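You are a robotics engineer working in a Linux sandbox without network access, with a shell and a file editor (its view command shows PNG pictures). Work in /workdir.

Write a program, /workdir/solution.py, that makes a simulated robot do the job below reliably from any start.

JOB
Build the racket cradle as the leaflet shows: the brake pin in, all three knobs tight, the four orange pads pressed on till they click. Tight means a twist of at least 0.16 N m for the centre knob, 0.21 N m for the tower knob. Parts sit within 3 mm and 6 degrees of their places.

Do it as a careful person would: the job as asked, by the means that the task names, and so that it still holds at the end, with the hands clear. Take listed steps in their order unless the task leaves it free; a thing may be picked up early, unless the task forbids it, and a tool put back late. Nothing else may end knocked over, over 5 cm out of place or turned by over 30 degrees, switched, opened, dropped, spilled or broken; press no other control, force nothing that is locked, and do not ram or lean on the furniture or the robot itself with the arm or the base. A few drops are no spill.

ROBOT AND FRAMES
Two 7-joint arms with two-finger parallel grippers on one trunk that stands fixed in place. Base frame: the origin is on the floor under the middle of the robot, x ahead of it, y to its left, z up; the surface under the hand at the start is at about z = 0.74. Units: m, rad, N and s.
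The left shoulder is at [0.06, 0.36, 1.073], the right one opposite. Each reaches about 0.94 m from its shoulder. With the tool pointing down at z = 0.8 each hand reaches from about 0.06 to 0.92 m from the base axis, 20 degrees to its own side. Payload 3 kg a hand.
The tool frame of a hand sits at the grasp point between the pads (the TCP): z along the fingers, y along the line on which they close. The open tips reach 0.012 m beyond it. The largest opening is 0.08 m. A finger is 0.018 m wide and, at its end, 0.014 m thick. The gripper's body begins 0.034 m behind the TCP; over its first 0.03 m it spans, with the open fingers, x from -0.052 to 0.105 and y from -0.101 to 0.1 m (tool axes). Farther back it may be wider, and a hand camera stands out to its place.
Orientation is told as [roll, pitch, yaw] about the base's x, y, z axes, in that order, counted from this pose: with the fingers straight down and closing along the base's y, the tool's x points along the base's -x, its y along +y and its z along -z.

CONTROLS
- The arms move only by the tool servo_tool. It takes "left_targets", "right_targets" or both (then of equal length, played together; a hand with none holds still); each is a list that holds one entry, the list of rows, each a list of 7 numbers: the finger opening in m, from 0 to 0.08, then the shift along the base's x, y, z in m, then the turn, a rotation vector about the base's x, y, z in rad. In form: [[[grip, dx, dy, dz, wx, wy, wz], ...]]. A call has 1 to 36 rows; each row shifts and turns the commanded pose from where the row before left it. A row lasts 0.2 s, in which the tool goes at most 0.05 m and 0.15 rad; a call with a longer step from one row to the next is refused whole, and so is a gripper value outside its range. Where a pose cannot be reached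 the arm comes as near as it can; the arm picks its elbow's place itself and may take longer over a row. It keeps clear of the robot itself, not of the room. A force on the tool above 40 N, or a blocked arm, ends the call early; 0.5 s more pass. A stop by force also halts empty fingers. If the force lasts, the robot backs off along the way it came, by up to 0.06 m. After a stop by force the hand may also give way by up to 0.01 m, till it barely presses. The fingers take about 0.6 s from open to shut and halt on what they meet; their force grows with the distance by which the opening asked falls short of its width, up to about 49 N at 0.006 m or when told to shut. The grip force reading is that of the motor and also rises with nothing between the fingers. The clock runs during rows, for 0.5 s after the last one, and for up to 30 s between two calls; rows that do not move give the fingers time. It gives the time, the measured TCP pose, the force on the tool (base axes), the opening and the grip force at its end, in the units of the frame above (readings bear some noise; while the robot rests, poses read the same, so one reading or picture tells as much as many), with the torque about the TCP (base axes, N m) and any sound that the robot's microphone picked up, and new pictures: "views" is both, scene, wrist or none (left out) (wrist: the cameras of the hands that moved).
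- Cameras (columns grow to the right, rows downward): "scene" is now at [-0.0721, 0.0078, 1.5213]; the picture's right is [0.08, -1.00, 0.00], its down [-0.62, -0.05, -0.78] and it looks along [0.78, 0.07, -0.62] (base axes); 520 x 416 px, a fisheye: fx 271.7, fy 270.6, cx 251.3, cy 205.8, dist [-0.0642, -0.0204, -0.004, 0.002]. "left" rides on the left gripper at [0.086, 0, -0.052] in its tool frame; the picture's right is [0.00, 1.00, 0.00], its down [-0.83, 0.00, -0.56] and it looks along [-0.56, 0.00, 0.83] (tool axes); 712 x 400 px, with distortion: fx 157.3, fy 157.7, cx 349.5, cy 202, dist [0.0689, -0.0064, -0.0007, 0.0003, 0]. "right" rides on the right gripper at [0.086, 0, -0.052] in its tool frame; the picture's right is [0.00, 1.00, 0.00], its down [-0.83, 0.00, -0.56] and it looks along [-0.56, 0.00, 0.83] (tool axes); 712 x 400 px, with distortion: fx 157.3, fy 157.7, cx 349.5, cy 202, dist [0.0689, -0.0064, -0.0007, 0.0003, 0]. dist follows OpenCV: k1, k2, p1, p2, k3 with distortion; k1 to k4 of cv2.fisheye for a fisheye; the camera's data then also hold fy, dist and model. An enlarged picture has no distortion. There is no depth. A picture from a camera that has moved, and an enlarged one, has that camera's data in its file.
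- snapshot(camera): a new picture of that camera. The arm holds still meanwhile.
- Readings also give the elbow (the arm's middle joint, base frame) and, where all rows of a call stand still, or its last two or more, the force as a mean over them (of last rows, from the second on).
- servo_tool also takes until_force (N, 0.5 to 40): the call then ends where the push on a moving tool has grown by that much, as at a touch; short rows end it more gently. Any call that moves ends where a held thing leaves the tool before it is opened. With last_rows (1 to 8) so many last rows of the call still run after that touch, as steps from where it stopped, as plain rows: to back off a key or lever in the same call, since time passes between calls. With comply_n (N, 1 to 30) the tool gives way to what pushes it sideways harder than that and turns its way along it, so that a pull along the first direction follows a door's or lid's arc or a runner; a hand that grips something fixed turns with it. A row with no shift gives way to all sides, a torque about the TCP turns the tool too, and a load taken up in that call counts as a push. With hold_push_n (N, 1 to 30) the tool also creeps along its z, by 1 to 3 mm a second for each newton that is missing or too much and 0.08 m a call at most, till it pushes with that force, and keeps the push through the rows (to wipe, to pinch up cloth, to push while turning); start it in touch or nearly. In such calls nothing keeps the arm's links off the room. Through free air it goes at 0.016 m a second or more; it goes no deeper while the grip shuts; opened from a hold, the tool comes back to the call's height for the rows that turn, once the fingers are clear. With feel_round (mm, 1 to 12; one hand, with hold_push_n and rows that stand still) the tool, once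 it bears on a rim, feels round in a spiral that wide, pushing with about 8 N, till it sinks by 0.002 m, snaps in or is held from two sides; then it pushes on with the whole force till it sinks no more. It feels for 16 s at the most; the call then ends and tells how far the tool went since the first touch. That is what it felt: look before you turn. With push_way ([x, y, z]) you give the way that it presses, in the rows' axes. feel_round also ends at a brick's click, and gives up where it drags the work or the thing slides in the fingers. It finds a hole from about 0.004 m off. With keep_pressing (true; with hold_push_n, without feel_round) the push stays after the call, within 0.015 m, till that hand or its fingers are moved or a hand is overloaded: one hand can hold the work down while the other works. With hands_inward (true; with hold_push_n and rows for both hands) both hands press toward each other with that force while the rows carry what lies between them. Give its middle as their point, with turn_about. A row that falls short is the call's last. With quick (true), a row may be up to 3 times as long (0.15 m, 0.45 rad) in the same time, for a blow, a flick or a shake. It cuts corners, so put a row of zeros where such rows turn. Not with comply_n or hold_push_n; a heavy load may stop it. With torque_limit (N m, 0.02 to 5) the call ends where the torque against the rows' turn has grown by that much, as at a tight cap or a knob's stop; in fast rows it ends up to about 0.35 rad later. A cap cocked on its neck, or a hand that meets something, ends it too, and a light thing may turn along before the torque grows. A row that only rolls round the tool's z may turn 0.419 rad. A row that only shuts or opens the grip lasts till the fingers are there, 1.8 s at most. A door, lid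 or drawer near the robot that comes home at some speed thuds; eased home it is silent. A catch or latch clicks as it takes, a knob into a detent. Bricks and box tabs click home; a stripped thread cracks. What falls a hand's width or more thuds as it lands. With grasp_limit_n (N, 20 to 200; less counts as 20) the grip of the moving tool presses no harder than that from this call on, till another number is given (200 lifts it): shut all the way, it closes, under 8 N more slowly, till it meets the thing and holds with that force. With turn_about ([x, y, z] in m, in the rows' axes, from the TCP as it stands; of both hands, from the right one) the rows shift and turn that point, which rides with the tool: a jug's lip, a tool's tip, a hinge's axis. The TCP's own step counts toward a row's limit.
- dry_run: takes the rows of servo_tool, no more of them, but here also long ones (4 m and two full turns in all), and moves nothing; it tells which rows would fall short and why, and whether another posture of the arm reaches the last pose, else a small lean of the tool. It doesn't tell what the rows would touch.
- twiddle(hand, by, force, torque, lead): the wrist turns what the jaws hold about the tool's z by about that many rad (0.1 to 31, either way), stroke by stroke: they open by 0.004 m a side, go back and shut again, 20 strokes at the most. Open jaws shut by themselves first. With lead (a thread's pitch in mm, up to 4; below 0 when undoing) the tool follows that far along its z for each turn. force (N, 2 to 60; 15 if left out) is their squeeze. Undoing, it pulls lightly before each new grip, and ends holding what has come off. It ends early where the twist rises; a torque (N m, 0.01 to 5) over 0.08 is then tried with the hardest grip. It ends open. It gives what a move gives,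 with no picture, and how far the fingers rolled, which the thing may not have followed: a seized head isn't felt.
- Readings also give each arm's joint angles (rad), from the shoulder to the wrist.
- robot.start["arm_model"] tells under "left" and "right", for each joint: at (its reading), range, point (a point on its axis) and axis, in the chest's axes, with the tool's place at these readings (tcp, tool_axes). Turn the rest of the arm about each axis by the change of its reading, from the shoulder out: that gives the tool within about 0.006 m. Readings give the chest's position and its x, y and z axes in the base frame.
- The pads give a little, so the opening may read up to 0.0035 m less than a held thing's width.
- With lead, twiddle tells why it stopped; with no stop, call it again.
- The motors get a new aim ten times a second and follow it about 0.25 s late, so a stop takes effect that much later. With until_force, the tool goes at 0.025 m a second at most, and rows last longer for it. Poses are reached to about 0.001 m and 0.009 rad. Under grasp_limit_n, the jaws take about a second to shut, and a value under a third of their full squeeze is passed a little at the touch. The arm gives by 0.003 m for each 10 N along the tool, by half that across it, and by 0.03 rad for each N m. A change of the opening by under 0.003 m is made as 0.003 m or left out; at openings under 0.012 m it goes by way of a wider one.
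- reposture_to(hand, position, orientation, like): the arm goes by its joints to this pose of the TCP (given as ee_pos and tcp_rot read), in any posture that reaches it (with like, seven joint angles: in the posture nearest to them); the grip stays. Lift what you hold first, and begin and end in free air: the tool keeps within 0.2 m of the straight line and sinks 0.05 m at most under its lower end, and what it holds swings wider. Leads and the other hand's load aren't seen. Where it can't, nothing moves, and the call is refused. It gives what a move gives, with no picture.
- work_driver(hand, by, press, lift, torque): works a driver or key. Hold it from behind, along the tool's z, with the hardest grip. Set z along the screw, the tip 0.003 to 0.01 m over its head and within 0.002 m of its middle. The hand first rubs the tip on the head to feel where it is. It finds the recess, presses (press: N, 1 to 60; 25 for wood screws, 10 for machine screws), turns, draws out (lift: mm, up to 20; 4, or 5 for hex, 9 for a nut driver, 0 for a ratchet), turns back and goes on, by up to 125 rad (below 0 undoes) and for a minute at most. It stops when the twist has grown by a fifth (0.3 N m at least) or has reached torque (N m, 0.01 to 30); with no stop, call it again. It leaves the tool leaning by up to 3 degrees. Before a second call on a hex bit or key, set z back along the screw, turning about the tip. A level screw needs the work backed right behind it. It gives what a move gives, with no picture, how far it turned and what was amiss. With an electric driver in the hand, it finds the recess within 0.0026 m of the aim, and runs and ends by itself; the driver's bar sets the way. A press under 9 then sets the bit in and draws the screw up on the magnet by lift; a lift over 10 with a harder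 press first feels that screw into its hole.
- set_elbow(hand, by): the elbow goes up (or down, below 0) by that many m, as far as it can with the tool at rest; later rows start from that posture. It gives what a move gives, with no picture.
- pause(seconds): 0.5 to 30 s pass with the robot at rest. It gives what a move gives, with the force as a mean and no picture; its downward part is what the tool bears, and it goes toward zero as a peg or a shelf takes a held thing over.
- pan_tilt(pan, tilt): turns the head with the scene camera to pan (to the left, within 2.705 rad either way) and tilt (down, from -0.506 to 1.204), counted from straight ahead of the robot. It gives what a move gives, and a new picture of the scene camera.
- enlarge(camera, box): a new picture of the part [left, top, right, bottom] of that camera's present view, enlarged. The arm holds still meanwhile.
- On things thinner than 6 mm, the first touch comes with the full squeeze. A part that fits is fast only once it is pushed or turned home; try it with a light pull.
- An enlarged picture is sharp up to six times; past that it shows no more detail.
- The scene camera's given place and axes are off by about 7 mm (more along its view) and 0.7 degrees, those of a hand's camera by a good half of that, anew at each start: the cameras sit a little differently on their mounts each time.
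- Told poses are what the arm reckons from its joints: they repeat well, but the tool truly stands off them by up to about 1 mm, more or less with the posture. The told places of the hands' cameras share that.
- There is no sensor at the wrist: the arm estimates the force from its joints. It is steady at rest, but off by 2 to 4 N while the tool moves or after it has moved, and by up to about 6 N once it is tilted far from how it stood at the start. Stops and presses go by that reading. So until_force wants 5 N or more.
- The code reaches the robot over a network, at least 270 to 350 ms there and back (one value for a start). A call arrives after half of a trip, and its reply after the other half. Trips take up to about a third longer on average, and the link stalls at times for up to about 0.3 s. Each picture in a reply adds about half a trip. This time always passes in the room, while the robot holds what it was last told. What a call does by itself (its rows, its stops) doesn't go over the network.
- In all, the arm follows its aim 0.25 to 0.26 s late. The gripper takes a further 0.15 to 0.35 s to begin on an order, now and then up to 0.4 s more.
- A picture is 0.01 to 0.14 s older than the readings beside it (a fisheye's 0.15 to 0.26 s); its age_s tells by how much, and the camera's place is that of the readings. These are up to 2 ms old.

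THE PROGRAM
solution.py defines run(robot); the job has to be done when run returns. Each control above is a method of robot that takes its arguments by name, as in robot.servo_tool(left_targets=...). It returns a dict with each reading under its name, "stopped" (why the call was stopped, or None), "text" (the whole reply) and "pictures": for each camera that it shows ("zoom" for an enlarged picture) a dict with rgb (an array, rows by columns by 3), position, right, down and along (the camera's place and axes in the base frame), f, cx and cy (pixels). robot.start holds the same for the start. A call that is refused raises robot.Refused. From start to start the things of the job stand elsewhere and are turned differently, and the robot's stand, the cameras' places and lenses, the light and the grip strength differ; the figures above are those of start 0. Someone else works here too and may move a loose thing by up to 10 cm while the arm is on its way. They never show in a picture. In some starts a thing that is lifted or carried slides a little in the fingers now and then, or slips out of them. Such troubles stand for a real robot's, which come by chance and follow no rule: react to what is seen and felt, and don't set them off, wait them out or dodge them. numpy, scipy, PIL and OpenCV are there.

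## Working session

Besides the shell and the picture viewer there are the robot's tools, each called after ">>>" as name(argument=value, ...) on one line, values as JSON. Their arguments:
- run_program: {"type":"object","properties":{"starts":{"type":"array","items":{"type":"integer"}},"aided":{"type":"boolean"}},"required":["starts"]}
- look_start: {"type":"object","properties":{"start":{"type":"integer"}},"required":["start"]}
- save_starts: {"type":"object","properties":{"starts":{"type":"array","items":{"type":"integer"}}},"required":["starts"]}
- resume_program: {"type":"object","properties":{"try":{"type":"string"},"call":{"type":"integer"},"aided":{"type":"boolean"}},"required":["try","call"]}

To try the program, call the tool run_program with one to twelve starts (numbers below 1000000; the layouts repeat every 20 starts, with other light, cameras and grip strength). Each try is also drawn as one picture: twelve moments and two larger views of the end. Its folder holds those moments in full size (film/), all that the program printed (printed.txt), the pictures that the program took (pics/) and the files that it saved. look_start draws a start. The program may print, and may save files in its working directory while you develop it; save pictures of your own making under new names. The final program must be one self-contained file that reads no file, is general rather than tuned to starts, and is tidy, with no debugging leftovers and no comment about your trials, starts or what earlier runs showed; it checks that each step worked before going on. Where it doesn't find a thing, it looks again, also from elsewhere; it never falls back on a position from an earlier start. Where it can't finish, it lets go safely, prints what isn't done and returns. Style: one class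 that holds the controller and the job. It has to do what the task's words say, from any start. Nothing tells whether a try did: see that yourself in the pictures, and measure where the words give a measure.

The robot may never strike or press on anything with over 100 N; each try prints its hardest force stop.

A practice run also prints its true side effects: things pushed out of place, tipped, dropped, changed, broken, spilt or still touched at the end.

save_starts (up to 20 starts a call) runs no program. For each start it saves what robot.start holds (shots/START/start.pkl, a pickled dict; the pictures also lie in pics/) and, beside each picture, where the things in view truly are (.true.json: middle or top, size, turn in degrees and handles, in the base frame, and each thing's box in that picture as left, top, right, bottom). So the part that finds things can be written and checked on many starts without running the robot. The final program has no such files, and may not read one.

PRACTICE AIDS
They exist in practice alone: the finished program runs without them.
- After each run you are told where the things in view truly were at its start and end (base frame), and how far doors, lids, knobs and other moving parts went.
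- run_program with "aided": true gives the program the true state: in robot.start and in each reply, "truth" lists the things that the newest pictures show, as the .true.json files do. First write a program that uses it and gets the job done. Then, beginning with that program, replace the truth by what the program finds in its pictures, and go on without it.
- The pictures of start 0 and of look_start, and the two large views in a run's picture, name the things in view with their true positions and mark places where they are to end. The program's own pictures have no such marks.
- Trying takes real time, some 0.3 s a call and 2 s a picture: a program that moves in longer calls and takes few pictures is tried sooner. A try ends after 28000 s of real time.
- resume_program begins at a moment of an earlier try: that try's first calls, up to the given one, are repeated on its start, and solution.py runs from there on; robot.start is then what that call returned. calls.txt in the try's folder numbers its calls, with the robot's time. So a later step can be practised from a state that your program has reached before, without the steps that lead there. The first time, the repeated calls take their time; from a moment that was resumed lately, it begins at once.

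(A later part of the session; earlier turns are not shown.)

```bash
cd /workdir && cat src/a_geometry.py src/b_models.py
```

```text
"""Builds the racket cradle with two arms, guided by the cameras on the hands.

Every part has a small solid model. A part is found by matching the model's outline and edges to a
picture, gripped where the hand has room both at the part and at its place, measured again in the
fingers, lowered under force control and checked in a last picture.

Lengths are in mm, angles in rad, and a pose is a 4 x 4 matrix in the robot's base frame.
"""
import itertools
from types import SimpleNamespace as Record

import cv2
import numpy as np
from scipy.spatial.transform import Rotation

cv2.setNumThreads(1)

# ---------------------------------------------------------------------------------------- geometry

TABLE = 740.0
UP = np.array([0.0, 0.0, 1.0])
FINGERS_DOWN = np.diag([-1.0, 1.0, -1.0])
HALF_TURN = np.pi
QUARTER_TURN = np.pi / 2


def norm(v):
    return np.linalg.norm(v, axis=-1)


def unit(v):
    return v / np.maximum(norm(v), 1e-9)[..., None]


def cross(a, b):
    return a[..., [1, 2, 0]] * b[..., [2, 0, 1]] - a[..., [2, 0, 1]] * b[..., [1, 2, 0]]


def rot(*vector):
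    """The rotation matrix of a rotation vector."""
    return cv2.Rodrigues(np.array(vector, float))[0]


def rotvec(matrix):
    return Rotation.from_matrix(matrix).as_rotvec()


def swing(a, b):
    """The shortest rotation vector that takes direction a to direction b."""
    axis = cross(a, b)
    return unit(axis) * np.arctan2(norm(axis), a @ b)


def frame(place=(0, 0, 0), axes=np.eye(3)):
    pose = np.eye(4)
    pose[:3, :3], pose[:3, 3] = axes, place
    return pose


def inverse(pose):
    return frame(-pose[:3, 3] @ pose[:3, :3], pose[:3, :3].T)


def apply(pose, points):
    return np.asarray(points, float) @ pose[:3, :3].T + pose[:3, 3]


def shifted(pose, by):
    return frame(pose[:3, 3] + by, pose[:3, :3])


def turned(pose, vector, about):
    matrix = rot(*vector)
    return frame(about + matrix @ (pose[:3, 3] - about), matrix @ pose[:3, :3])


def lean(pose):
    """The angle between the pose's z axis and the vertical."""
    return np.arccos(np.clip(pose[2, 2], -1, 1))


def circle(radius, at=(0, 0), count=32):
    """A polygon that lies as much inside the circle as outside."""
    angle = np.arange(count) * 2 * np.pi / count
    return np.c_[np.cos(angle), np.sin(angle)] * np.reshape(radius, (-1, 1)) * (1 + 3.3 / count ** 2) + at


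def prism(colour, foot, z0, z1, head=None, edges='fhs', pitch=3.0):
    """A solid between two outlines, with samples of its foot's, head's and sides' edges.

    A sample holds its point, its direction, the normals of its two faces and whether these blend.
    """
    count = len(foot)
    smooth = count > 12
    low = np.c_[foot, np.full(count, z0)]
    high = np.c_[foot if head is None else head, np.full(count, z1)]
    sides = unit(cross(np.roll(low, -1, 0) - low, high - low))
    lines = []
    for ring, cap, letter in ((low, -UP, 'f'), (high, UP, 'h')):
        if letter in edges:
            lines += zip(ring, np.roll(ring, -1, 0), sides, [cap] * count, [0] * count)
    if 's' in edges:
        lines += zip(low, high, sides, np.roll(sides, 1, 0), [smooth] * count)
    samples = [np.r_[a + share * (b - a), unit(b - a), one, other, blend] for a, b, one, other, blend in lines
               for share in shares(norm(b - a) / pitch)]
    rings = [low + share * (high - low) for share in np.linspace(0, 1, int(np.ceil((z1 - z0) / 6)) + 1)]
    skin = [a + share * (b - a) for ring in rings for a, b in zip(ring, np.roll(ring, -1, 0))
            for share in np.arange(0, 1, 5 / max(norm(b - a), 5))]
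    return Record(colour=colour, corners=np.r_[low, high], normals=np.r_[sides, [-UP, UP]], skin=np.array(skin),
                  offsets=np.r_[(sides * low).sum(1), -z0, z1], edges=np.reshape(samples, (-1, 13)), smooth=smooth)


def shares(count):
    count = max(1, round(count))
    return (np.arange(count) + 0.5) / count


def box(colour, x, y, z, **options):
    return prism(colour, np.array([[x[0], y[0]], [x[1], y[0]], [x[1], y[1]], [x[0], y[1]]], float), *z, **options)


def column(colour, radius, z0, z1, at=(0, 0), tip=None, **options):
    count = 32 if radius > 7 else 20
    return prism(colour, circle(radius, at, count), z0, z1, circle(tip or radius, at, count), **options)


def rim(radius, z, at=(0, 0), facing=1, count=20):
    """Edge samples of a hole's mouth or of a ring drawn on a face."""
    angle = np.arange(count) * 2 * np.pi / count
    c, s, zero = np.cos(angle), np.sin(angle), np.zeros(count)
    return np.c_[at[0] + radius * c, at[1] + radius * s, zero + z, -s, c, zero,
                 np.tile(facing * UP, (count, 2)), zero]


def inside(solids, points, margin=0.0):
    result = np.zeros(len(points), bool)
    for solid in solids:
        result |= (points @ solid.normals.T - solid.offsets).max(1) < margin
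    return result


def hidden(solids, points, eye, margin=-0.3):
    """Tells which points lie behind one of the solids when seen from the eye."""
    result = np.zeros(len(points), bool)
    for solid in solids:
        room = solid.offsets + margin - points @ solid.normals.T
        rate = (eye - points) @ solid.normals.T
        way = room / np.where(np.abs(rate) < 1e-9, 1e-9, rate)
        result |= np.where(rate < 0, way, 0).max(1) < np.where(rate >= 0, way, 1).min(1)
    return result


def body(solids, rims=(), colour=None, **facts):
    """Joins solids into one shape, leaving out the edges that are buried or lie flush in a face."""
    edges = np.vstack([np.zeros((0, 13))] + [solid.edges for solid in solids if not solid.smooth])
    one, other = edges[:, 6:9] * 0.2, edges[:, 9:12] * 0.2
    filled = sum(inside(solids, edges[:, :3] + i * one + j * other).astype(int) for i in (-1, 1) for j in (-1, 1))
    square = np.abs((one * other).sum(1)) < 0.01
    edges = np.vstack([edges[~(square & (filled % 2 == 0))], *(s.edges for s in solids if s.smooth), *rims])
    corners = np.vstack([solid.corners for solid in solids])
    skin = np.vstack([solid.skin for solid in solids])
    skin = skin[np.unique(np.round(skin / 2.5), axis=0, return_index=True)[1]]
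    middle = (corners.min(0) + corners.max(0)) / 2
    area = max(cv2.contourArea(cv2.convexHull(solid.corners[:, :2].astype(np.float32))) for solid in solids
               if colour in (None, solid.colour)) * (3 if colour == 'blue' else 1)
    return Record(solids=solids, edges=edges, corners=corners, skin=skin, middle=middle, colour=colour, area=area,
                  radius=norm(corners - middle).max(), **facts)


def centre(thing):
    return apply(thing.pose, thing.shape.middle)


# ------------------------------------------------------------------------------------------ models

UPRIGHT = np.eye(3)
UPSIDE_DOWN = rot(HALF_TURN, 0, 0)
ON_SIDE = rot(QUARTER_TURN, 0, 0)
ON_END = rot(0, QUARTER_TURN, 0)


def base_shape():
    solids = [box('green', (-100, 100), (-60, 60), (0, 21.5), edges='hs', pitch=8),
              column('green', 23.6, 21.5, 40, edges='h'),
              box('yellow', (42, 68), (-13, 13), (21.5, 47), edges='hs'),
              column('metal', 8, 40, 58.7, edges='s'), column('metal', 8, 58.7, 60, tip=6.7, edges='f'),
              column('metal', 4, 60, 78, edges='s', pitch=1.5), column('metal', 4, 78, 79, tip=3, edges='h')]
    return body(solids, [rim(4.7, 47, (55, 0))], colour='green', count=1, rests=[(UPRIGHT, 2 * np.pi)])


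def ring_shape():
    return body([column('white', 23, 0, 9)], [rim(8.55, 9), rim(8.55, 0, facing=-1)], colour='white', count=1,
                rests=[(UPRIGHT, 0), (ON_SIDE, HALF_TURN)])


def bar_shape():
    solids = [box('grey', (-180, 180), (-22.5, 22.5), (0, 12), edges='hs', pitch=8)]
    for side in (-1, 1):
        for x, radius, top, chamfer in ((160, 4, 101, 1), (138, 3, 84, 1.4)):
            solids += [column('metal', radius, 12, top - chamfer, (side * x, 0), edges='s'),
                       column('metal', radius, top - chamfer, top, (side * x, 0), radius - chamfer, edges='h')]
    return body(solids, [rim(8.6, 12), rim(4.9, 12, (55, 0)), rim(4.9, 12, (-55, 0))], colour='grey', count=1,
                rests=[(UPRIGHT, HALF_TURN), (ON_SIDE, 2 * np.pi)])


def pin_shape():
    solids = [column('metal', 2.45, 0, 1.5, tip=4, edges='f'), column('metal', 4, 1.5, 39, edges='s', pitch=2),
              column('yellow', 9, 39, 57, pitch=2)]
    leaning = [(rot(angle, 0, 0), 2 * np.pi) for angle in (0.5, 1.0, QUARTER_TURN)]
    return body(solids, colour='yellow', count=1, rests=[(UPRIGHT, 0), *leaning, (UPSIDE_DOWN, 0)])


def knob_shape(colour, radius, count):
    radii = radius - 1.2 * np.maximum(np.cos(np.arange(64) * np.pi / 4), 0) ** 1.5
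    outline = circle(radii, count=64)
    solids = [column(colour, 0.6 * radius, 0, 4, edges='f'), prism(colour, outline, 4, 16.8, edges='f'),
              prism(colour, outline, 16.8, 18, circle(radii - 0.8, count=64), edges='fh')]
    return body(solids, [rim(5.7, 18, count=32), rim(4.05, 18, count=32), rim(4.05, 0, facing=-1)], colour=colour,
                count=count, rests=[(UPRIGHT, np.pi / 4), (UPSIDE_DOWN, np.pi / 4), (ON_SIDE, 2 * np.pi)])


def block_shape():
    rims = [rim(4.7, z, (x, 0), facing) for x in (-11, 11) for z, facing in ((50, 1), (0, -1))]
    return body([box('green', (-23, 23), (-16, 16), (0, 50))], rims, colour='green', count=2,
                rests=[(UPRIGHT, HALF_TURN), (ON_SIDE, HALF_TURN), (ON_END, HALF_TURN)])


def arm_shape():
    leg = np.array([(-10, 20), (-55.4, 92.5), (-64.2, 99.3), (-75.2, 94.4), (-76.2, 84.5), (-34, 20)])
    solids = [box('blue', (-34, 14), (-20, 20), (0, 10), pitch=2.5)]
    for side in (-1, 1):
        at = (-66.4, side * 88.5)
        solids += [prism('blue', (leg * (1, side))[::side], 0, 10, edges='fh', pitch=5),
                   column('metal', 5.9, 10, 40.6, at, edges='hs'), column('metal', 3.4, 40.6, 54.6, at, edges='s'),
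                   column('metal', 3.4, 54.6, 56, at, 2.1, edges='h')]
    rims = [rim(radius, z, (x, 0), facing) for radius, x in ((4.5, 0), (3.5, -22)) for z, facing in ((10, 1), (0, -1))]
    return body(solids, rims, colour='blue', count=2,
                rests=[(UPRIGHT, 2 * np.pi), (rot(0, 2.6, 0), 2 * np.pi), (rot(0, -1.65, 0), 2 * np.pi)])


def support_shape():
    solids = [box('black', (-55, 14), (-13, 13), (0, 12)), box('black', (-54.5, -46), (-8.6, 8.6), (12, 53.5)),
              box('metal', (-46, -44.2), (-8, 8), (35.3, 51.6))]
    rims = [rim(radius, z, (x, 0), facing) for radius, x in ((4.5, 0), (3.5, -22)) for z, facing in ((12, 1), (0, -1))]
    rests = [UPRIGHT, ON_SIDE, ON_SIDE.T, ON_END.T, rot(0, 2.52, 0)]
    return body(solids, rims, colour='black', count=2, rests=[(rest, 2 * np.pi) for rest in rests])


def pad_shape():
    solids = [column('orange', 12, 0, 8, pitch=2), column('orange', 12, 8, 13, tip=8.5, edges='s', pitch=2),
              column('orange', 8.5, 13, 18, tip=12, edges='s', pitch=2), column('orange', 12, 18, 26, edges='fs', pitch=2),
              column('orange', 12, 26, 27, tip=11, edges='fh')]
    return body(solids, [rim(3.9, 0, facing=-1, count=32)], colour='orange', count=4,
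                rests=[(UPRIGHT, 0), (UPSIDE_DOWN, 0), (ON_SIDE, 2 * np.pi)])


def tray_shape(half, *extras):
    solids = [box('wood', (-154, 154), (-half, half), (0, 8), edges='h', pitch=10), *extras]
    solids += [box('wood', x, (-half, half), (0, 12), edges='h', pitch=10) for x in ((-160, -154), (154, 160))]
    return body(solids, colour='wood', count=1, rests=[(UPRIGHT, 0)])


def leaflet_shape():
    """The leaflet stands like a tent; its ridge runs along y."""
    foot = np.array([(0, -210), (200, -210), (200, 210), (0, 210)], float)
    tent = prism('paper', foot, 0, 280, foot * (0.01, 1) + (99, 0), edges='fs', pitch=12)
    return body([tent], colour='paper', count=1, rests=[])


def hand_shape(opening):
    """The fingers and the lower end of the palm, in the tool frame."""
    def patch(x, y0, y1, side=1, out=0):
        return (np.array([(-x, y0), (x, y0), (x, y1), (-x, y1)]) + (0, out))[::side] * (1, side)

    solids = [prism('hand', patch(31, -102, 102), -60, -36, patch(21, -101, 101), edges='')]
    for side in (-1, 1):
        finger = side, opening / 2
        solids += [prism('hand', patch(9, 0, 14.2, *finger), -7, 10, edges=''),
                   prism('hand', patch(10.5, 9, 26.5, *finger), -25, -7, patch(9, 6, 14.2, *finger), edges=''),
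                   prism('hand', patch(10.5, 9, 26.5, *finger), -37, -25, edges='')]
    return Record(solids=solids, middle=np.zeros(3), radius=1000.0)


SHAPES = {'base': base_shape(), 'left tray': tray_shape(110), 'leaflet': leaflet_shape(), 'bar': bar_shape(),
          'right tray': tray_shape(105, box('wood', (99, 125), (-78, -52), (8, 38))),
          'arm': arm_shape(), 'block': block_shape(), 'support': support_shape(), 'ring': ring_shape(),
          'centre knob': knob_shape('red', 19, 1), 'tower knob': knob_shape('black', 16, 2),
          'pad': pad_shape(), 'pin': pin_shape()}
TRAYS = ('left tray', 'right tray')
FIXTURES = ('base', 'leaflet', *TRAYS)
PARTS = ('bar', 'arm', 'block', 'centre knob', 'pad', 'tower knob', 'support', 'ring', 'pin')


def thing_of(kind, pose):
    return Record(kind=kind, shape=SHAPES[kind], pose=pose, carrier=None, score=0.0)


def copied(thing, **changes):
    return Record(**{**vars(thing), **changes})
```

```bash
cd /workdir && cat src/c_edges.py src/d_finding.py
```

```text
# ------------------------------------------------------------------------------------ edge fitting

def view_of(picture, mount):
    """A picture with its camera's pose, corrected by the error found for the camera's mount."""
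    axes = Rotation.from_matrix(np.array([picture['right'], picture['down'], picture['along']]).T).as_matrix()
    told = frame(np.array(picture['position']) * 1000, axes)
    rgb = np.asarray(picture['rgb'])
    tones = cv2.GaussianBlur(np.sqrt(rgb.astype(np.float32) + 4), (0, 0), 0.8)
    grain = float(np.median(norm(tones[::3, 1::3][:, :-1] - tones[::3, ::3][:, :tones[:, 1::3].shape[1] - 1])))
    return Record(rgb=rgb, tones=tones, faint=max(0.1, 2.2 * grain), told=told, pose=told @ mount, screens=[],
                  f=picture['f'], axis=np.array([picture['cx'], picture['cy']]), size=np.array(rgb.shape[1::-1]))


def project(view, points):
    local = (points - view.pose[:3, 3]) @ view.pose[:3, :3]
    return local[..., :2] / np.maximum(local[..., 2:], 5) * view.f + view.axis


def in_picture(view, pixels, border=0):
    return ((pixels >= border) & (pixels < view.size - border)).all(-1)


def sight(view, pixels):
    """The directions in which the pixels look."""
    flat = (np.asarray(pixels, float) - view.axis) / view.f
    return unit(np.concatenate([flat, np.ones(flat.shape[:-1] + (1,))], -1) @ view.pose[:3, :3].T)


def on_level(view, pixels, z):
    """Where the pixels' lines of sight meet the level plane at height z."""
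    way = sight(view, pixels)
    return view.pose[:3, 3] + way * ((z - view.pose[2, 3]) / np.minimum(way[..., 2:], -0.05))


def pixel_size(view, point):
    return norm(point - view.pose[:3, 3]) * (unit(point - view.pose[:3, 3]) @ view.pose[:3, 2]) / view.f


def facing_edges(shape, eye):
    """The edge samples of a shape that show from a point in its own frame."""
    edges = shape.edges
    way = unit(eye - edges[:, :3])
    one, other = (way * edges[:, 6:9]).sum(1), (way * edges[:, 9:12]).sum(1)
    edges = edges[np.where(edges[:, 12] > 0, one * other < 0, np.maximum(one, other) > 0.1)]
    return edges[~hidden(shape.solids, edges[:, :3], eye)]


def visible_edges(view, thing, screens=()):
    """The edge samples of a thing that show in the view, in the thing's own frame."""
    eye = view.pose[:3, 3]
    edges = facing_edges(thing.shape, apply(inverse(thing.pose), eye))
    edges = edges[in_picture(view, project(view, apply(thing.pose, edges[:, :3])), 4)]
    for screen in (*view.screens, *screens):
        to_thing, to_screen = centre(thing) - eye, centre(screen) - eye
        spread = thing.shape.radius / norm(to_thing) + screen.shape.radius / norm(to_screen)
        if screen is not thing and len(edges) and norm(unit(to_thing) - unit(to_screen)) < 1.3 * spread:
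            back = inverse(screen.pose)
            edges = edges[~hidden(screen.shape.solids, apply(back @ thing.pose, edges[:, :3]), apply(back, eye))]
    return edges


def match_edges(view, pose, edges, reach):
    """Looks across each edge sample for the picture's edge, up to reach pixels away."""
    points = apply(pose, edges[:, :3])
    pixels = project(view, points)
    along = unit(project(view, points + 0.1 * edges[:, 3:6] @ pose[:3, :3].T) - pixels)
    across = along[:, ::-1] * (-1, 1)
    steps = np.arange(-reach - 1, reach + 1.01, 0.5)
    lines = pixels[:, None] + steps[:, None] * across[:, None]
    rows = [cv2.remap(view.tones, (lines + side * along[:, None]).astype(np.float32), None, cv2.INTER_LINEAR,
                      borderMode=cv2.BORDER_REPLICATE) for side in (-1.5, 0, 1.5)]
    mean = sum(rows) / 3
    slope = norm(mean[:, 2:] - mean[:, :-2])
    peak = (slope[:, 1:-1] > slope[:, :-2]) & (slope[:, 1:-1] >= slope[:, 2:])
    strength = np.maximum(slope[:, 1:-1] - norm(rows[2] - rows[0])[:, 2:-2] * 0.6, 0) * peak
    steps = steps[2:-2]
    best = (np.minimum(strength, 1.2) * np.exp(-(steps / reach) ** 2)).argmax(1)
    before, at, after = (slope[np.arange(len(best)), best + i] for i in range(3))
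    miss = steps[best] + np.clip(0.25 * (before - after) / np.minimum(before - 2 * at + after, -1e-6), -0.5, 0.5)
    weight = np.clip(strength[np.arange(len(best)), best] / view.faint - 0.5, 0, 2) / 2
    return Record(points=points, pixels=pixels, across=across, miss=miss, weight=weight)


def edge_support(view, thing, screens=(), slack=1.2):
    """How many of a thing's edge samples the picture bears out, and how many should show."""
    edges = visible_edges(view, thing, screens)
    if len(edges) < 8:
        return 0.0, max(len(edges), 1)
    match = match_edges(view, thing.pose, edges, round(2 * slack))
    return float((np.minimum(2 * match.weight, 1) * np.exp(-(match.miss / slack) ** 2 / 2)).sum()), len(edges)


def pull(view, match, about, reach):
    """Weighted equations that move a thing's edges onto those of the picture: a shift and a turn about a point."""
    axes = view.pose[:3, :3]
    depth = (match.points - view.pose[:3, 3]) @ axes[:, 2]
    flat = (match.pixels - view.axis) / view.f
    slope = np.c_[match.across, -(match.across * flat).sum(1)] @ axes.T * (view.f / depth)[:, None]
    weight = match.weight / (1 + (match.miss / max(0.5, reach / 3)) ** 2)
    weight = np.sqrt(weight * 60 / (60 + weight.sum())) / max(0.4, reach / 4)
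    return np.c_[slope, cross(match.points - about, slope)] * weight[:, None], match.miss * weight


def refine(views, thing, doubt, reaches, screens=(), axes=np.eye(3)):
    """Fits a thing's pose to the edges in the views.

    doubt holds how far the present pose may be off: three shifts and three turns along the given axes.
    """
    prior = np.kron(np.eye(2), axes.T) / np.array(doubt, float)[:, None]
    moved = np.zeros(6)
    for index, reach in enumerate(reaches):
        if index % 3 == 0:
            samples = [(view, visible_edges(view, thing, screens)) for view in views]
        about = centre(thing)
        parts = [pull(view, match_edges(view, thing.pose, edges, reach), about, reach)
                 for view, edges in samples if len(edges)]
        step = np.linalg.lstsq(np.vstack([prior] + [a for a, _ in parts]),
                               np.concatenate([-prior @ moved] + [b for _, b in parts]), rcond=None)[0]
        thing.pose = shifted(turned(thing.pose, step[3:], about), step[:3])
        moved += step


def fit_mount(views, things, mount, reaches):
    """Fits the camera's place on its hand, and the level places of the things, to views from all round."""
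    doubt = np.r_[[5] * 3, [0.008] * 3, [30, 30, 0.05, 1e-3, 1e-3, 1] * len(things)]
    moved = np.r_[mount[:3, 3], rotvec(mount[:3, :3]), np.zeros(6 * len(things))]
    for reach in reaches:
        rows, misses = [np.diag(1 / doubt)], [-moved / doubt]
        for view, (index, thing) in itertools.product(views, enumerate(things, 1)):
            edges = visible_edges(view, thing, things)
            if len(edges):
                match = match_edges(view, thing.pose, edges, reach)
                slopes, miss = pull(view, match, centre(thing), reach)
                row = np.zeros((len(miss), len(doubt)))
                row[:, 6 * index:6 * index + 6] = slopes
                row[:, :6] = -pull(view, match, view.pose[:3, 3], reach)[0] @ np.kron(np.eye(2), view.pose[:3, :3])
                rows.append(row)
                misses.append(miss)
        step = np.linalg.lstsq(np.vstack(rows), np.concatenate(misses), rcond=None)[0]
        moved += step
        mount = mount @ frame(step[:3], rot(*step[3:6]))
        for view in views:
            view.pose = view.told @ mount
        for thing, part in zip(things, step[6:].reshape(-1, 6)):
            thing.pose = shifted(turned(thing.pose, part[3:], centre(thing)), part[:3])
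    return mount


# ---------------------------------------------------------------------------------- finding things

TABLE_TINT = np.array([0.13, 0.27])
FAR = 1100.0


def within(view, bounds):
    """Tells which pixels look at the part of the table between two corners."""
    grid = np.stack(np.meshgrid(np.arange(0, view.size[0], 4), np.arange(0, view.size[1], 4)), -1)
    ground = on_level(view, grid, TABLE + 10)[..., :2]
    mask = ((ground > bounds[0]) & (ground < bounds[1])).all(-1).astype(np.uint8)
    return cv2.resize(mask, tuple(view.size), interpolation=cv2.INTER_NEAREST) > 0


def tints(rgb):
    """log(red / green) and log(green / blue) of each pixel, and its lightness."""
    level = np.log(cv2.GaussianBlur(rgb.astype(np.float32), (0, 0), 1.0) + 6)
    return level[..., :2] - level[..., 1:], level[..., 1]


def table_tint(view, bounds):
    """The tint of the bare table in this camera, against which all colours are told."""
    values = tints(view.rgb)[0][(view.rgb.max(2) < 248) & (view.rgb[..., 1] > 90) & within(view, bounds)][::7]
    tint = TABLE_TINT
    for width in (0.13, 0.1, 0.07, 0.05, 0.04):
        near = values[norm(values - tint) < width]
        tint = np.median(near, 0) if len(near) > 30 else tint
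    return tint


def without_holes(mask):
    outlines, family = cv2.findContours(mask.astype(np.uint8), cv2.RETR_CCOMP, cv2.CHAIN_APPROX_SIMPLE)
    holes = [hole for hole, parent in zip(outlines, family[0, :, 3] if outlines else [])
             if parent >= 0 and cv2.contourArea(hole) < 0.4 * cv2.contourArea(outlines[parent])]
    return cv2.drawContours(mask.astype(np.uint8), holes, -1, 1, -1) > 0


def colour_masks(view, tint):
    values, light = tints(view.rgb)
    red, yellow = values[..., 0] - tint[0], values[..., 1] - tint[1]
    light = light - np.percentile(light[::4, ::4], 80)
    glare = (view.rgb[..., 1] > 248) & (view.rgb[..., 2] < 238)
    plain = (red + yellow < -0.11) & (yellow < -0.06) & (yellow > -0.4) & (red > -0.22) & ~glare
    green = (red < -0.17 - 0.2 * np.maximum(yellow - 0.4, 0)) & (yellow > -0.13)
    black = plain & (light < -0.2) | (light < -1.5) & (np.abs(red) < 0.17) & (np.abs(yellow) < 0.33)
    return {'green': green,
            'blue': (yellow < -0.36) & (red < 0),
            'yellow': (yellow > 0.22) & (red < 0.1 + 0.05 * yellow) & ~green,
            'orange': (red > 0.27) & (red + yellow > 0.68) & (red < 0.45 + 0.4 * yellow) & (light > -2),
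            'red': without_holes((red > 0.5) & (red > 0.45 + 0.4 * yellow)),
            'wood': (red > 0.11) & (red < 0.36) & (yellow > 0.05) & (yellow < 0.55),
            'room': (red > -0.17) & (red < 0.075) & (np.abs(yellow) < 0.085) | glare,
            'black': without_holes(black), 'white': without_holes(plain & (light > -0.8)),
            'grey': plain, 'metal': plain, 'paper': plain & (light > -0.8), 'vague': plain | (light < -1.2)}


def outline(view, thing, canvas, value, colour=None, origin=(0, 0), scale=1.0):
    """Paints the thing's solids, or those of one colour, as the view shows them."""
    for solid in thing.shape.solids:
        if colour in (None, solid.colour):
            corners = apply(thing.pose, solid.corners)
            if ((corners - view.pose[:3, 3]) @ view.pose[:3, 2]).max() > 5:
                pixels = np.clip((project(view, corners) - origin) * scale, -4000, 4000)
                cv2.fillConvexPoly(canvas, cv2.convexHull((pixels * 8).astype(np.int32)), value, cv2.LINE_8, 3)
    return canvas


def plan_view(view, corners, cell):
    """A camera at the view's place that looks straight down on the table between two corners."""
    plan = Record(pose=frame(view.pose[:3, 3], np.diag([1.0, -1, -1])), f=(view.pose[2, 3] - TABLE) / cell, axis=0)
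    pixels = project(plan, np.c_[corners, [TABLE, TABLE]])
    plan.axis, plan.size = -pixels.min(0), np.ptp(pixels, axis=0).astype(int)
    plan.source = project(view, on_level(plan, np.dstack(np.meshgrid(*map(np.arange, plan.size))), TABLE))
    return plan


def floor_at(point, things):
    """The height of the table, tray or base plate under a point."""
    height = TABLE
    for thing in things:
        if thing.kind in ('base', *TRAYS):
            plate = thing.shape.solids[0].corners.max(0)
            if (np.abs(apply(inverse(thing.pose), point)[:2]) < plate[:2]).all():
                height = max(height, thing.pose[2, 3] + plate[2])
    return height


def resting(shape, axes, spot, things):
    """The pose in which a shape with these axes rests with its middle over the spot."""
    place = np.r_[spot[:2], 0] - axes @ shape.middle
    place[2] = floor_at(np.r_[spot[:2], TABLE], things) - (shape.corners @ axes[2]).min()
    return frame(place, axes)


def resting_on_sight(view, shape, axes, pixel, things):
    pose = resting(shape, axes, on_level(view, pixel, TABLE + 20), things)
    for _ in range(2):
        pose = resting(shape, axes, on_level(view, pixel, apply(pose, shape.middle)[2]), things)
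    return pose


def rest_axes(shape, step):
    for index, (rest, period) in enumerate(shape.rests):
        for yaw in np.arange(0, max(period, 1e-3) - 1e-6, step):
            yield index, rot(0, 0, yaw) @ rest


def outline_guesses(view, kind, patch, evidence, things):
    """Slides the outline of every resting pose over a patch of pixels, and rates the best overlap of each."""
    shape = SHAPES[kind]
    colours = sorted({solid.colour for solid in shape.solids}, key=lambda colour: colour != shape.colour)
    ground = on_level(view, patch, TABLE)
    spot = np.median(ground, 0)
    cell = min(shape.radius / 22, 1.2 if kind == 'pin' else 5)
    room = 1.5 * shape.radius * np.array([[-1], [1]])
    plan = plan_view(view, np.percentile(ground[:, :2], (1, 99), axis=0) + room, cell)
    window = np.dstack([cv2.remap(evidence(colour), plan.source.astype(np.float32), None, cv2.INTER_LINEAR)
                        for colour in colours])
    guesses = []
    for rest, axes in rest_axes(shape, 0.175 if kind == 'pin' else np.clip(9 / shape.radius, 0.06, 0.26)):
        thing = thing_of(kind, resting_on_sight(plan, shape, axes, project(plan, spot), things))
        pixels = project(plan, apply(thing.pose, shape.corners))
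        corner = pixels.min(0)
        label = np.zeros(np.minimum(np.ptp(pixels, axis=0) + 2, plan.size).astype(int)[::-1], np.uint8)
        for index, colour in enumerate(colours, 1):
            outline(plan, thing, label, index, colour, corner)
        stamp = np.dstack([label == index + 1 for index in range(len(colours))]).astype(np.float32)
        _, overlap, _, at = cv2.minMaxLoc(cv2.matchTemplate(window, stamp, cv2.TM_CCORR))
        if overlap > 0.12 * (label == 1).sum():
            thing.pose = resting_on_sight(plan, shape, axes, project(plan, centre(thing)) + at - corner, things)
            thing.rest, thing.score = rest, overlap
            guesses.append(thing)
    return guesses


def reaches_for(view, thing, doubt):
    """Search widths in pixels that narrow down from a doubt in mm."""
    widest = np.clip(doubt / pixel_size(view, centre(thing)), 3, 24)
    return [int(round(reach)) for reach in np.geomspace(widest, 2, 6)]


def agreement(view, thing, things):
    """The share of a thing's edges that the picture bears out; a part that hardly shows gets little."""
    found, expected = edge_support(view, thing, things, max(1.2, 0.3 / pixel_size(view, centre(thing))))
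    if thing.kind not in FIXTURES and not thing.carrier:
        expected = max(expected, 0.6 * len(facing_edges(thing.shape, apply(inverse(thing.pose), view.pose[:3, 3]))))
    return found / (expected + 6)


def colour_share(view, thing, things):
    area = outline(view, thing, np.zeros(view.size[::-1] // 2, np.uint8), 1, thing.shape.colour, scale=0.5)
    for other in (*view.screens, *things):
        if other is not thing and other.kind not in FIXTURES and centre(other)[2] > centre(thing)[2]:
            outline(view, other, area, 0, scale=0.5)
    filled = view.masks[thing.shape.colour][::2, ::2][:area.shape[0], :area.shape[1]][area > 0]
    return filled.sum() / (len(filled) + 1)


def rate(views, thing, things):
    """Rates a pose by its edges and by the colour within its outline."""
    thing.score = np.mean([agreement(view, thing, things) * min(1.0, 0.25 + colour_share(view, thing, things))
                           for view in views])
    return thing.score


def shown_share(view, thing, things):
    facing = facing_edges(thing.shape, apply(inverse(thing.pose), view.pose[:3, 3]))
    return len(visible_edges(view, thing, things)) / (len(facing) + 1)


def settle(views, thing, things, doubt=3.0):
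    """Fits a thing as it rests and, if it is loose, as leaning too; keeps the clearly better fit."""
    reaches = reaches_for(views[0], thing, doubt)
    height = 0.4 if len(views) == 1 else 4
    refine(views, thing, [2 * doubt, 2 * doubt, height, 0.003, 0.003, 0.3], reaches, things)
    if rate(views, thing, things) > 0.2 and thing.kind not in FIXTURES:
        free, others = copied(thing), [other for other in things if other is not thing]
        refine(views, free, [5, 5, 4, 0.25, 0.25, 0.3], reaches, others)
        sunk = TABLE - apply(free.pose, free.shape.corners)[:, 2].min()
        if rate(views, free, others) > thing.score + 0.04 and sunk < 3:
            thing.pose, thing.score = free.pose, free.score
    return thing.score


def hole_contrast(view, thing, z):
    """How much darker the middle of a round part's end face at height z is than the face around it."""
    outward = thing.pose[:3, 2] * np.sign(z - thing.shape.middle[2])
    if unit(view.pose[:3, 3] - apply(thing.pose, (0, 0, z))) @ outward < 0.12:
        return None
    spots = [project(view, apply(thing.pose, np.c_[circle(radius, count=12), np.full(12, z)])) for radius in (1.8, 7)]
    inner, outer = (cv2.remap(view.tones[..., 0], spot[None].astype(np.float32), None, cv2.INTER_LINEAR,
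                              borderMode=cv2.BORDER_REPLICATE) for spot in spots)
    return 1 - np.median(inner) / np.median(outer)


def find_hole_end(views, pad):
    """Turns a pad's pose end for end if the views show its hole at the top, or none at the bottom."""
    doubts = [side * (contrast - 0.08) for view in views for side, z in ((-1, 0), (1, 2 * pad.shape.middle[2]))
              if (contrast := hole_contrast(view, pad, z)) is not None]
    if sum(doubts) > 0:
        pad.pose = pad.pose @ turned(np.eye(4), (HALF_TURN, 0, 0), pad.shape.middle)


def best_fit(view, guesses, things):
    """Of the guesses with the best outlines, refines those whose edges agree most and returns the best."""
    guesses = sorted(guesses, key=lambda thing: -thing.score)
    first = {thing.rest: thing for thing in guesses[::-1] if thing.score > 0.6 * guesses[0].score}
    guesses = [thing for thing in guesses[:24] if thing.score > 0.8 * guesses[0].score]
    rough = {}
    for thing in guesses:
        found, expected = edge_support(view, thing, things, max(1.5, 1.0 / pixel_size(view, centre(thing))))
        rough[id(thing)] = found / (expected + 6) + 0.5 * thing.score / guesses[0].score
    finalists = {id(thing): thing for thing in (*sorted(guesses, key=lambda t: -rough[id(t)])[:4], *first.values())}
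    doubt = np.clip(0.08 * guesses[0].shape.radius, 3, 10)
    return max(finalists.values(), key=lambda thing: settle([view], thing, things, doubt))


def detect(view, kind, things, bounds, least=0.42):
    """Finds the things of a kind that the view shows within the bounds, apart from those already known."""
    shape, found = SHAPES[kind], []
    taken = np.zeros(view.size[::-1], np.uint8)
    for thing in (*view.screens, *things):
        if thing.kind == 'base' and shape.colour != 'green':
            outline(view, thing, outline(view, thing, taken, 1, 'yellow'), 1, 'metal')
        elif thing.kind not in TRAYS:
            outline(view, thing, taken, 1)
    allowed = within(view, bounds)
    spent = ~allowed

    def evidence(colour):
        against = -1.0 * view.masks['room'] if kind in FIXTURES else np.where(view.masks['vague'], -0.25, -1.0)
        weight = (0.5, -0.1) if colour == 'metal' else (np.where(patch | (colour != shape.colour), 1.0, 0.4), against)
        return np.where(covered, 0, np.where(view.masks[colour] & allowed, *weight)).astype(np.float32)

    for _ in range(2 * shape.count + 4):
        covered = cv2.dilate(taken, np.ones((3, 3))) > 0
        mask = (view.masks[shape.colour] & ~covered & ~spent).astype(np.uint8)
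        mask = cv2.morphologyEx(cv2.morphologyEx(mask, cv2.MORPH_OPEN, np.ones((3, 3))), cv2.MORPH_CLOSE, np.ones((5, 5)))
        count, labels, stats, middles = cv2.connectedComponentsWithStats(mask)
        ground = on_level(view, middles[1:], TABLE + 15) if count > 1 else []
        sizes = [area * pixel_size(view, spot) ** 2 * (sight(view, middle) @ view.pose[:3, 2]) / shape.area
                 for area, spot, middle in zip(stats[1:, 4], ground, middles[1:])]
        fitting = [index for index, size in enumerate(sizes, 1) if 0.15 < size < 7 and stats[index, 4] > 20]
        if not fitting or len(found) > shape.count:
            break
        index = min(fitting, key=lambda i: abs(np.log(sizes[i - 1])))
        patch = labels == index
        guesses = outline_guesses(view, kind, np.argwhere(patch)[::3, ::-1], evidence, things)
        best = best_fit(view, guesses, [*things, *found]) if guesses else None
        if best and best.score > least:
            found.append(best)
            taken |= cv2.dilate(outline(view, best, np.zeros_like(taken), 1), np.ones((3, 3)))
        if not best or best.score <= least or sizes[index - 1] < 1.3:
            spent |= patch
    return sorted(found, key=lambda thing: -thing.score)


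def find_leaflet(view, things, bounds):
    """Finds the leaflet by its foot: the straight near edge of the largest patch of paper."""
    mask = (view.masks['paper'] & within(view, bounds)).astype(np.uint8)
    for thing in (*view.screens, *things):
        mask &= 1 - cv2.dilate(outline(view, thing, np.zeros_like(mask), 1), np.ones((5, 5)))
    mask = cv2.morphologyEx(cv2.morphologyEx(mask, cv2.MORPH_OPEN, np.ones((3, 3))), cv2.MORPH_CLOSE, np.ones((9, 9)))
    found = []
    for patch in cv2.findContours(mask, cv2.RETR_EXTERNAL, cv2.CHAIN_APPROX_NONE)[0]:
        ground = on_level(view, patch[:, 0], TABLE)
        turns = [ground @ rot(0, 0, yaw) for yaw in np.arange(-40, 41) / 80]
        feet = [points[points[:, 0] < points[:, 0].min() + 12] for points in turns]
        best = int(np.argmax([np.exp((foot[:, 0].min() - foot[:, 0]) / 12).sum() for foot in feet]))
        axes, foot = rot(0, 0, (best - 40) / 80), feet[best]
        found.append(thing_of('leaflet', frame(axes @ (foot.min(0) + foot.max(0)) / 2, axes)))
        found[-1].score = 1 - abs(np.ptp(foot[:, 1]) / np.ptp(SHAPES['leaflet'].corners[:, 1]) - 1)
    return sorted([thing for thing in found if thing.score > 0.5], key=lambda thing: -thing.score)


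def table_bounds(views, base):
    """The table's near right and far left corner, from the place and the length of its front edge."""
    xs, ys = np.arange(centre(base)[0] - 50, 100, -3.0), centre(base)[1] + np.arange(-1000, 1001, 10.0)
    cells = np.stack(np.meshgrid(xs, ys, TABLE, indexing='ij'), -1)[:, :, 0]
    drop = np.zeros((len(xs) - 8, len(ys)))
    for view in views:
        pixels = project(view, cells).astype(np.float32)
        light = np.log(cv2.remap(view.tones[..., 1], pixels, None, cv2.INTER_LINEAR, borderMode=cv2.BORDER_REPLICATE))
        drop = np.maximum(drop, (light[:-8] - light[8:]) * in_picture(view, pixels[8:]))
    strength = np.percentile(drop[:, 50:140], 30, axis=1)
    rows = np.flatnonzero(strength >= 0.7 * strength.max())
    row = int(np.median(rows[rows < rows[0] + 10]))
    edge = cv2.morphologyEx((drop[row] > 0.3 * strength[row]).astype(np.uint8), cv2.MORPH_CLOSE, np.ones((25, 1)))
    gaps = np.r_[0, np.flatnonzero(edge == 0), len(ys) - 1]
    return np.array([(xs[row + 4], ys[gaps[gaps < 100].max()] + 5), (FAR, ys[gaps[gaps > 100].min()] - 5)])
```

```bash
cd /workdir && cat src/e_reach.py; cat dev/vis.py dev/truth.py dev/ds.py
```

```text
# ----------------------------------------------------------------------------- reach and clearance

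CELL = 2.0
MAP_CORNER = np.array([-300.0, -900.0])
MAP_SIZE = (800, 950)
BLOCKED = 3000.0


def arm_chain(model, start):
    chest = frame(np.array(start['chest position']) * 1000, np.array(start['chest axes']).T)
    axes = unit(np.array(model['axis']) @ chest[:3, :3].T)
    skew = np.cross(np.eye(3), axes[:, None])
    tool = frame(np.array(model['tcp']) * 1000, Rotation.from_matrix(np.array(model['tool_axes']).T).as_matrix())
    return Record(zero=np.array(model['at']), limits=np.array(model['range']), axes=axes, skew=skew,
                  square=skew @ skew, points=apply(chest, np.array(model['point']) * 1000), tool=chest @ tool)


def forward(chain, joints):
    """The tool's pose, and a point on each joint's axis with its direction."""
    angles = (joints - chain.zero)[:, None, None]
    turns = np.eye(3) + np.sin(angles) * chain.skew + (1 - np.cos(angles)) * chain.square
    matrix, shift, points, axes = np.eye(3), np.zeros(3), np.zeros((7, 3)), np.zeros((7, 3))
    for i in range(7):
        points[i], axes[i] = matrix @ chain.points[i] + shift, matrix @ chain.axes[i]
        matrix = matrix @ turns[i]
        shift = points[i] - matrix @ chain.points[i]
    return frame(shift, matrix) @ chain.tool, points, axes


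def follow(chain, joints, poses, spare=0.05):
    """The postures in which the arm goes through the poses with the least joint motion, or None if it can't."""
    postures = []
    for pose in poses:
        for _ in range(9):
            tool, points, axes = forward(chain, joints)
            turn = pose[:3, :3] @ tool[:3, :3].T
            miss = np.r_[(pose[:3, 3] - tool[:3, 3]) / 1000, (turn - turn.T)[[2, 0, 1], [1, 2, 0]] / 2]
            if np.abs(miss).max() < 1e-3:
                break
            slopes = np.hstack([cross(axes, tool[:3, 3] - points) / 1000, axes])
            step = slopes @ np.linalg.solve(slopes.T @ slopes + 1e-4 * np.eye(6), miss)
            joints = joints + step / max(1, np.abs(step).max() / 0.4)
        else:
            return None
        if joints[3] < 0.55 + spare or (np.abs(joints - chain.limits.mean(1)) > np.ptp(chain.limits, axis=1) / 2 - spare).any():
            return None
        postures.append(Record(joints=joints, elbow=points[3], wrist=points[5], flange=points[6]))
    return postures


def poses_between(start, end, long_way=False, step=48.0, turn=0.145):
    """Even steps from one pose to another; the long way rolls the other way round the tool's axis."""
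    tilt = swing(start[:3, 2], end[:3, 2])
    rest = start[:3, :3].T @ rot(*-tilt) @ end[:3, :3]
    roll = np.arctan2(rest[1, 0], rest[0, 0])
    roll -= long_way * np.sign(roll) * 2 * np.pi
    shift = end[:3, 3] - start[:3, 3]
    count = max(1, int(np.ceil(max(norm(shift) / step, np.hypot(roll, norm(tilt)) / turn))))
    return [frame(start[:3, 3] + share * shift, rot(*share * tilt) @ start[:3, :3] @ rot(0, 0, share * roll))
            for share in np.arange(1, count + 1) / count]


def tool_axes(yaw, tilt=0.0):
    """The tool turned about the vertical; a positive tilt lowers its camera and lifts its fingers."""
    return rot(0, 0, yaw) @ rot(0, -tilt, 0) @ FINGERS_DOWN


def slant(tools):
    return np.arccos(np.clip(-tools[..., 2, 2], -1, 1))


def stretch(chain, tools):
    """The distance from the shoulder to the wrist."""
    to_flange = tools[..., :3, 3] - 207 * tools[..., :3, 2] - chain.points[1]
    along = (to_flange * tools[..., :3, 2]).sum(-1)
    return np.hypot(along, np.sqrt(np.maximum(norm(to_flange) ** 2 - along ** 2, 0)) - 88)


def box_points(x, y, z, pitch=7.0):
    """Points all over the faces of a box."""
    low, high = np.transpose([x, y, z])
    ticks = [np.linspace(a, b, int(np.ceil((b - a) / pitch)) + 1) for a, b in zip(low, high)]
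    points = np.stack(np.meshgrid(*ticks), -1).reshape(-1, 3)
    return points[((points == low) | (points == high)).any(1)]


PALM = np.vstack([box_points((-21, 21), (-102, 102), (-43, -36)), box_points((-31, 31), (-102, 102), (-100, -58), 11),
                  box_points((-54, -34), (-19, 19), (-84, -45), 10), box_points((30, 90), (-10, 10), (-80, -60), 10),
                  box_points((76, 108), (-14, 14), (-76, -45), 9), box_points((-45, 45), (-45, 45), (-170, -105), 22)])
FINGER = np.vstack([box_points((-9, 9), (0, 14.2), (-7, 9), 5), box_points((-4, 4), (0, 14.2), (9, 12), 5),
                    box_points((-10, 10), (6, 20.5), (-17, -16), 5), box_points((-10.5, 10.5), (9, 26.5), (-26, -25), 6)])
BALL = 62 * np.vstack([np.c_[circle(np.cos(dip), count=12), np.full(12, -np.sin(dip))] for dip in (0, 0.6, 1.2)])


def hand_points(*openings):
    return np.vstack([PALM] + [(FINGER + (0, opening / 2, 0)) * (1, side, 1) for opening in openings for side in (-1, 1)])


def link_points(posture):
    middles = [posture.flange] + [posture.wrist + share * (posture.elbow - posture.wrist) for share in (0, 0.25, 0.5, 1)]
    return (np.array(middles)[:, None] + BALL).reshape(-1, 3)


def height_map(things):
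    """The height of the highest surface over each cell of the table."""
    ground = np.full(MAP_SIZE, TABLE, np.float32)
    for thing in things:
        for solid in thing.shape.solids:
            corners = apply(thing.pose, solid.corners)
            cells = np.clip((corners[:, :2] - MAP_CORNER) / CELL, 0, np.array(MAP_SIZE) - 2)
            low, high = cells.min(0).astype(int), cells.max(0).astype(int) + 2
            mask = cv2.fillConvexPoly(np.zeros(high - low, np.uint8),
                                      cv2.convexHull(((cells - low)[:, ::-1] * 8).astype(np.int32)), 1, cv2.LINE_8, 3)
            spots = (np.argwhere(mask) + low) * CELL + MAP_CORNER - thing.pose[:2, 3]
            normals = solid.normals @ thing.pose[:3, :3].T
            roof = normals[:, 2] > 0.2
            tops = thing.pose[2, 3] + ((solid.offsets[roof] - spots @ normals[roof, :2].T) / normals[roof, 2]).min(1)
            window = ground[low[0]:high[0], low[1]:high[1]]
            window[mask > 0] = np.maximum(window[mask > 0], np.minimum(tops, corners[:, 2].max()))
    return ground


def widened(ground, margin):
    size = 2 * round(margin / CELL) + 1
    return cv2.dilate(ground, np.ones((size, size), np.uint8))


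def overlap(ground, points):
    """How far the points would have to rise to be clear of everything under them."""
    cells = np.clip(np.rint((points[:, :2] - MAP_CORNER) / CELL).astype(int), 0, np.array(MAP_SIZE) - 1)
    return float((ground[cells[:, 0], cells[:, 1]] - points[:, 2]).max())


# ---------------------------------------------------------------------------------- grips and seats

X, Y, Z = np.eye(3)

# Where a part can be held, best first: the point, the line on which the fingers close (None: any diameter), the width.
HOLDS = {'ring': [((0, 0, 4.5), None, 46)],
         'bar': [((0, 0, 6), Y, 45), ((-25, 0, 6), Y, 45), ((25, 0, 6), Y, 45)],
         'pin': [((0, 0, 48), None, 18), ((0, 0, 52), None, 18)],
         'centre knob': [((0, 0, 12), None, 38)],
         'tower knob': [((0, 0, 12), None, 32)],
         'block': [((0, 0, z), axis, width) for z in (47, 25, 3) for axis, width in ((Y, 32), (X, 46))]
         + [((0, 0, 25), Z, 50)],
         'arm': [((-10, 0, 5), X, 48), ((3, 0, 5), Y, 40)],
         'support': [((-10, 0, 6), Y, 26), ((0, 0, 6), Y, 26), ((-50, 0, 42), Y, 17), ((-20.5, 0, 6), X, 69),
                     ((-11, 0, 6), Z, 12)],
         'pad': [((0, 0, 16), None, 24), ((0, 0, 20), None, 24)]}
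ROD_HOLDS = [((side * 149.5, 0, 45), X, 29) for side in (-1, 1)]

# How far above its seat a part meets its rod, how far it stops short when let go, and how far it may slide down by itself.
FITS = {'ring': (39, 0, 3), 'bar': (30, 0, 1), 'pin': (39, 0, 15), 'centre knob': (18, 5, 3), 'block': (89, 0, 14),
        'arm': (39, 0, 4), 'support': (29, 0, 6), 'tower knob': (17, 5, 3), 'pad': (15.5, 3, 3)}
PRESS_POINTS = {'ring': (18, 0, 9), 'bar': (25, 0, 12), 'pin': (0, 0, 57), 'block': (0, 0, 50), 'arm': (-11, 0, 10),
                'support': (-11, 0, 12), 'pad': (0, 0, 27)}


def is_round(kind):
    return HOLDS[kind][0][1] is None


def likenesses(kind):
    """The turns that leave a part looking the same."""
    count = 24 if is_round(kind) else 2 if kind in ('bar', 'block') else 1
    turns = [frame(axes=rot(0, 0, 2 * np.pi * i / count)) for i in range(count)]
    if kind in ('ring', 'block'):
        turns += [turned(turn, (HALF_TURN, 0, 0), SHAPES[kind].middle) for turn in turns]
    return np.array(turns)


def grips_of(part, holds, ground):
    """The tool poses in which the hand has room to take the part from above, each with a cost."""
    own = height_map([part])
    maps = [(extra, gap, np.maximum(widened(ground, margin), widened(own, 2)), widened(ground, margin))
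            for extra, gap, margin in ((0, 7, 5), (0.6, 5, 2))]
    grips = []
    for rank, (point, axis, width) in enumerate(holds):
        if axis is not None:
            lines = [part.pose[:3, :3] @ axis]
        elif 0.25 < lean(part.pose) < HALF_TURN - 0.25:
            lines = [unit(cross(part.pose[:3, 2], UP))]
        else:
            lines = [part.pose[:3, :3] @ rot(0, 0, np.pi * i / 12) @ X for i in range(12)]
        hands = {gap: (hand_points(min(80, width + 2 * gap)), hand_points(width)[len(PALM):]) for _, gap, *_ in maps}
        for line in [side * line for line in lines if abs(line[2]) < 0.3 for side in (-1, 1)]:
            down = unit(line * line[2] - UP)
            square = np.arctan2(cross(down, -part.pose[:3, 2]) @ line, -down @ part.pose[:3, 2])
            for tilt in (square if abs(square) < 0.8 else 0, *np.outer((-1, 1), (0.2, 0.4, 0.55, 0.7, 0.82)).ravel()):
                along = rot(*tilt * line) @ down
                tool = frame(apply(part.pose, point), np.column_stack([cross(line, along), line, along]))
                for extra, gap, with_part, without in maps:
                    opened, shut = hands[gap]
                    rise = max(0, 1.2 + max(overlap(with_part, apply(tool, opened)), overlap(without, apply(tool, shut))))
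                    if rise < 9.6:
                        grips.append(Record(tool=shifted(tool, rise * UP), width=width, point=np.array(point, float),
                                            opening=min(80, width + 2 * gap),
                                            cost=0.25 * rank + extra + 0.04 * rise + 1.5 * abs(tilt)))
                        break
    return grips


"""offline helpers: loads src pieces, data set views, truth things, overlays"""
import sys,glob,json,time
sys.path.insert(0,'/workdir/dev')
exec(compile(''.join(open(f).read() for f in sorted(glob.glob('/workdir/src/*.py'))),'/workdir/build.py','exec'))
open('/workdir/build.py','w').write(''.join(open(f).read() for f in sorted(glob.glob('/workdir/src/*.py'))))
from ds import *
from truth import truth
NAME={'cradle base':'base','thrust ring':'ring','turntable bar':'bar','brake pin':'pin','tower block':'block','shoulder arm':'arm','head support':'support','centre knob':'centre knob','tower knob':'tower knob','shoulder pad':'pad'}
def picture(f):
    j=json.load(open(f.replace('.png','.json'))); j['rgb']=np.ascontiguousarray(cv2.imread(f)[:,:,::-1]); return j
def load(e,mount=np.eye(4)):
    v=view_of(picture(e['file']),mount); v.e=e; return v
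def true_things(s,flat=True):
    out=[]
    for t in truth(s):
        if t['name'] not in NAME or (flat and t['tilt']>1): continue
        k=NAME[t['name']]; R=rot(0,0,np.radians(t['yaw'])); c=np.array(t['centre'])*1e3; p=c-R@SHAPES[k].middle
        p[2]=740 if p[2]<744 else 748
        th=thing_of(k,frame(p,R)); th.true=t; out.append(th)
    return out
def overlay(v,things,scale=1,label=False,gamma=.75):
    im=np.ascontiguousarray(cv2.resize((255*(v.rgb/255)**gamma).astype(np.uint8),None,fx=scale,fy=scale,interpolation=cv2.INTER_CUBIC)[:,:,::-1])
    for t in things:
        E=visible_edges(v,t,things)
        if not len(E): continue
        m=match_edges(v,t.pose,E,2)
        for u,w,d in zip(m.pixels,m.weight,m.miss):
            cv2.circle(im,tuple(int(x) for x in ((u+.5)*scale-.5)*16),14,(255,255,0) if w>.2 and abs(d)<1.2 else (255,0,255),-1,cv2.LINE_AA,4)
        if label:
            u=project(v,centre(t))*scale; cv2.putText(im,t.kind[:7]+(' %.2f'%t.score if hasattr(t,'score') else ''),(int(u[0])+8,int(u[1])),0,.42,(0,0,0),3); cv2.putText(im,t.kind[:7]+(' %.2f'%t.score if hasattr(t,'score') else ''),(int(u[0])+8,int(u[1])),0,.42,(255,255,255),1)
    return im
def grid(ims,out,cols=2,scale=1):
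    ims=list(ims); h=max(i.shape[0] for i in ims); w=max(i.shape[1] for i in ims)
    ims=[cv2.copyMakeBorder(i,0,h-i.shape[0],0,w-i.shape[1],0) for i in ims]
    while len(ims)%cols: ims.append(ims[0]*0)
    cv2.imwrite(out,cv2.resize(np.vstack([np.hstack(ims[i:i+cols]) for i in range(0,len(ims),cols)]),None,fx=scale,fy=scale,interpolation=cv2.INTER_AREA))
def prep(e,tint=None,m=np.eye(4)):
    v=load(e,m); v.tint=TABLE_TINT if tint is None else tint; v.masks=colour_masks(v,v.tint)
    v.screens=[Record(kind='hand',shape=hand_shape(e['width']*1e3),pose=np.array(e['tool']))]; return v
import json,glob,numpy as np
def truth(s):
    T={}
    for c in ('scene','left','right'):
        for t in json.load(open(f'/workdir/shots/{s%20}/pics/000_{c}.true.json'))['things']:
            T[(t['name'],tuple(t['centre']))]=t
    return list(T.values())
import json,glob
RUNS={int(r.split('start')[1]):r for r in sorted(glob.glob('/workdir/runs/009_*')+glob.glob('/workdir/runs/010_*'))}
def entries(s,tag=''):
    L=json.load(open(RUNS[s]+'/log.json')); F=sorted(glob.glob(RUNS[s]+'/pics/*zoom.png')); assert len(L)==len(F)
    return [dict(e,file=f) for e,f in zip(L,F) if e['tag'].startswith(tag)]
def files(s,tag): return [e['file'] for e in entries(s,tag)]
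```

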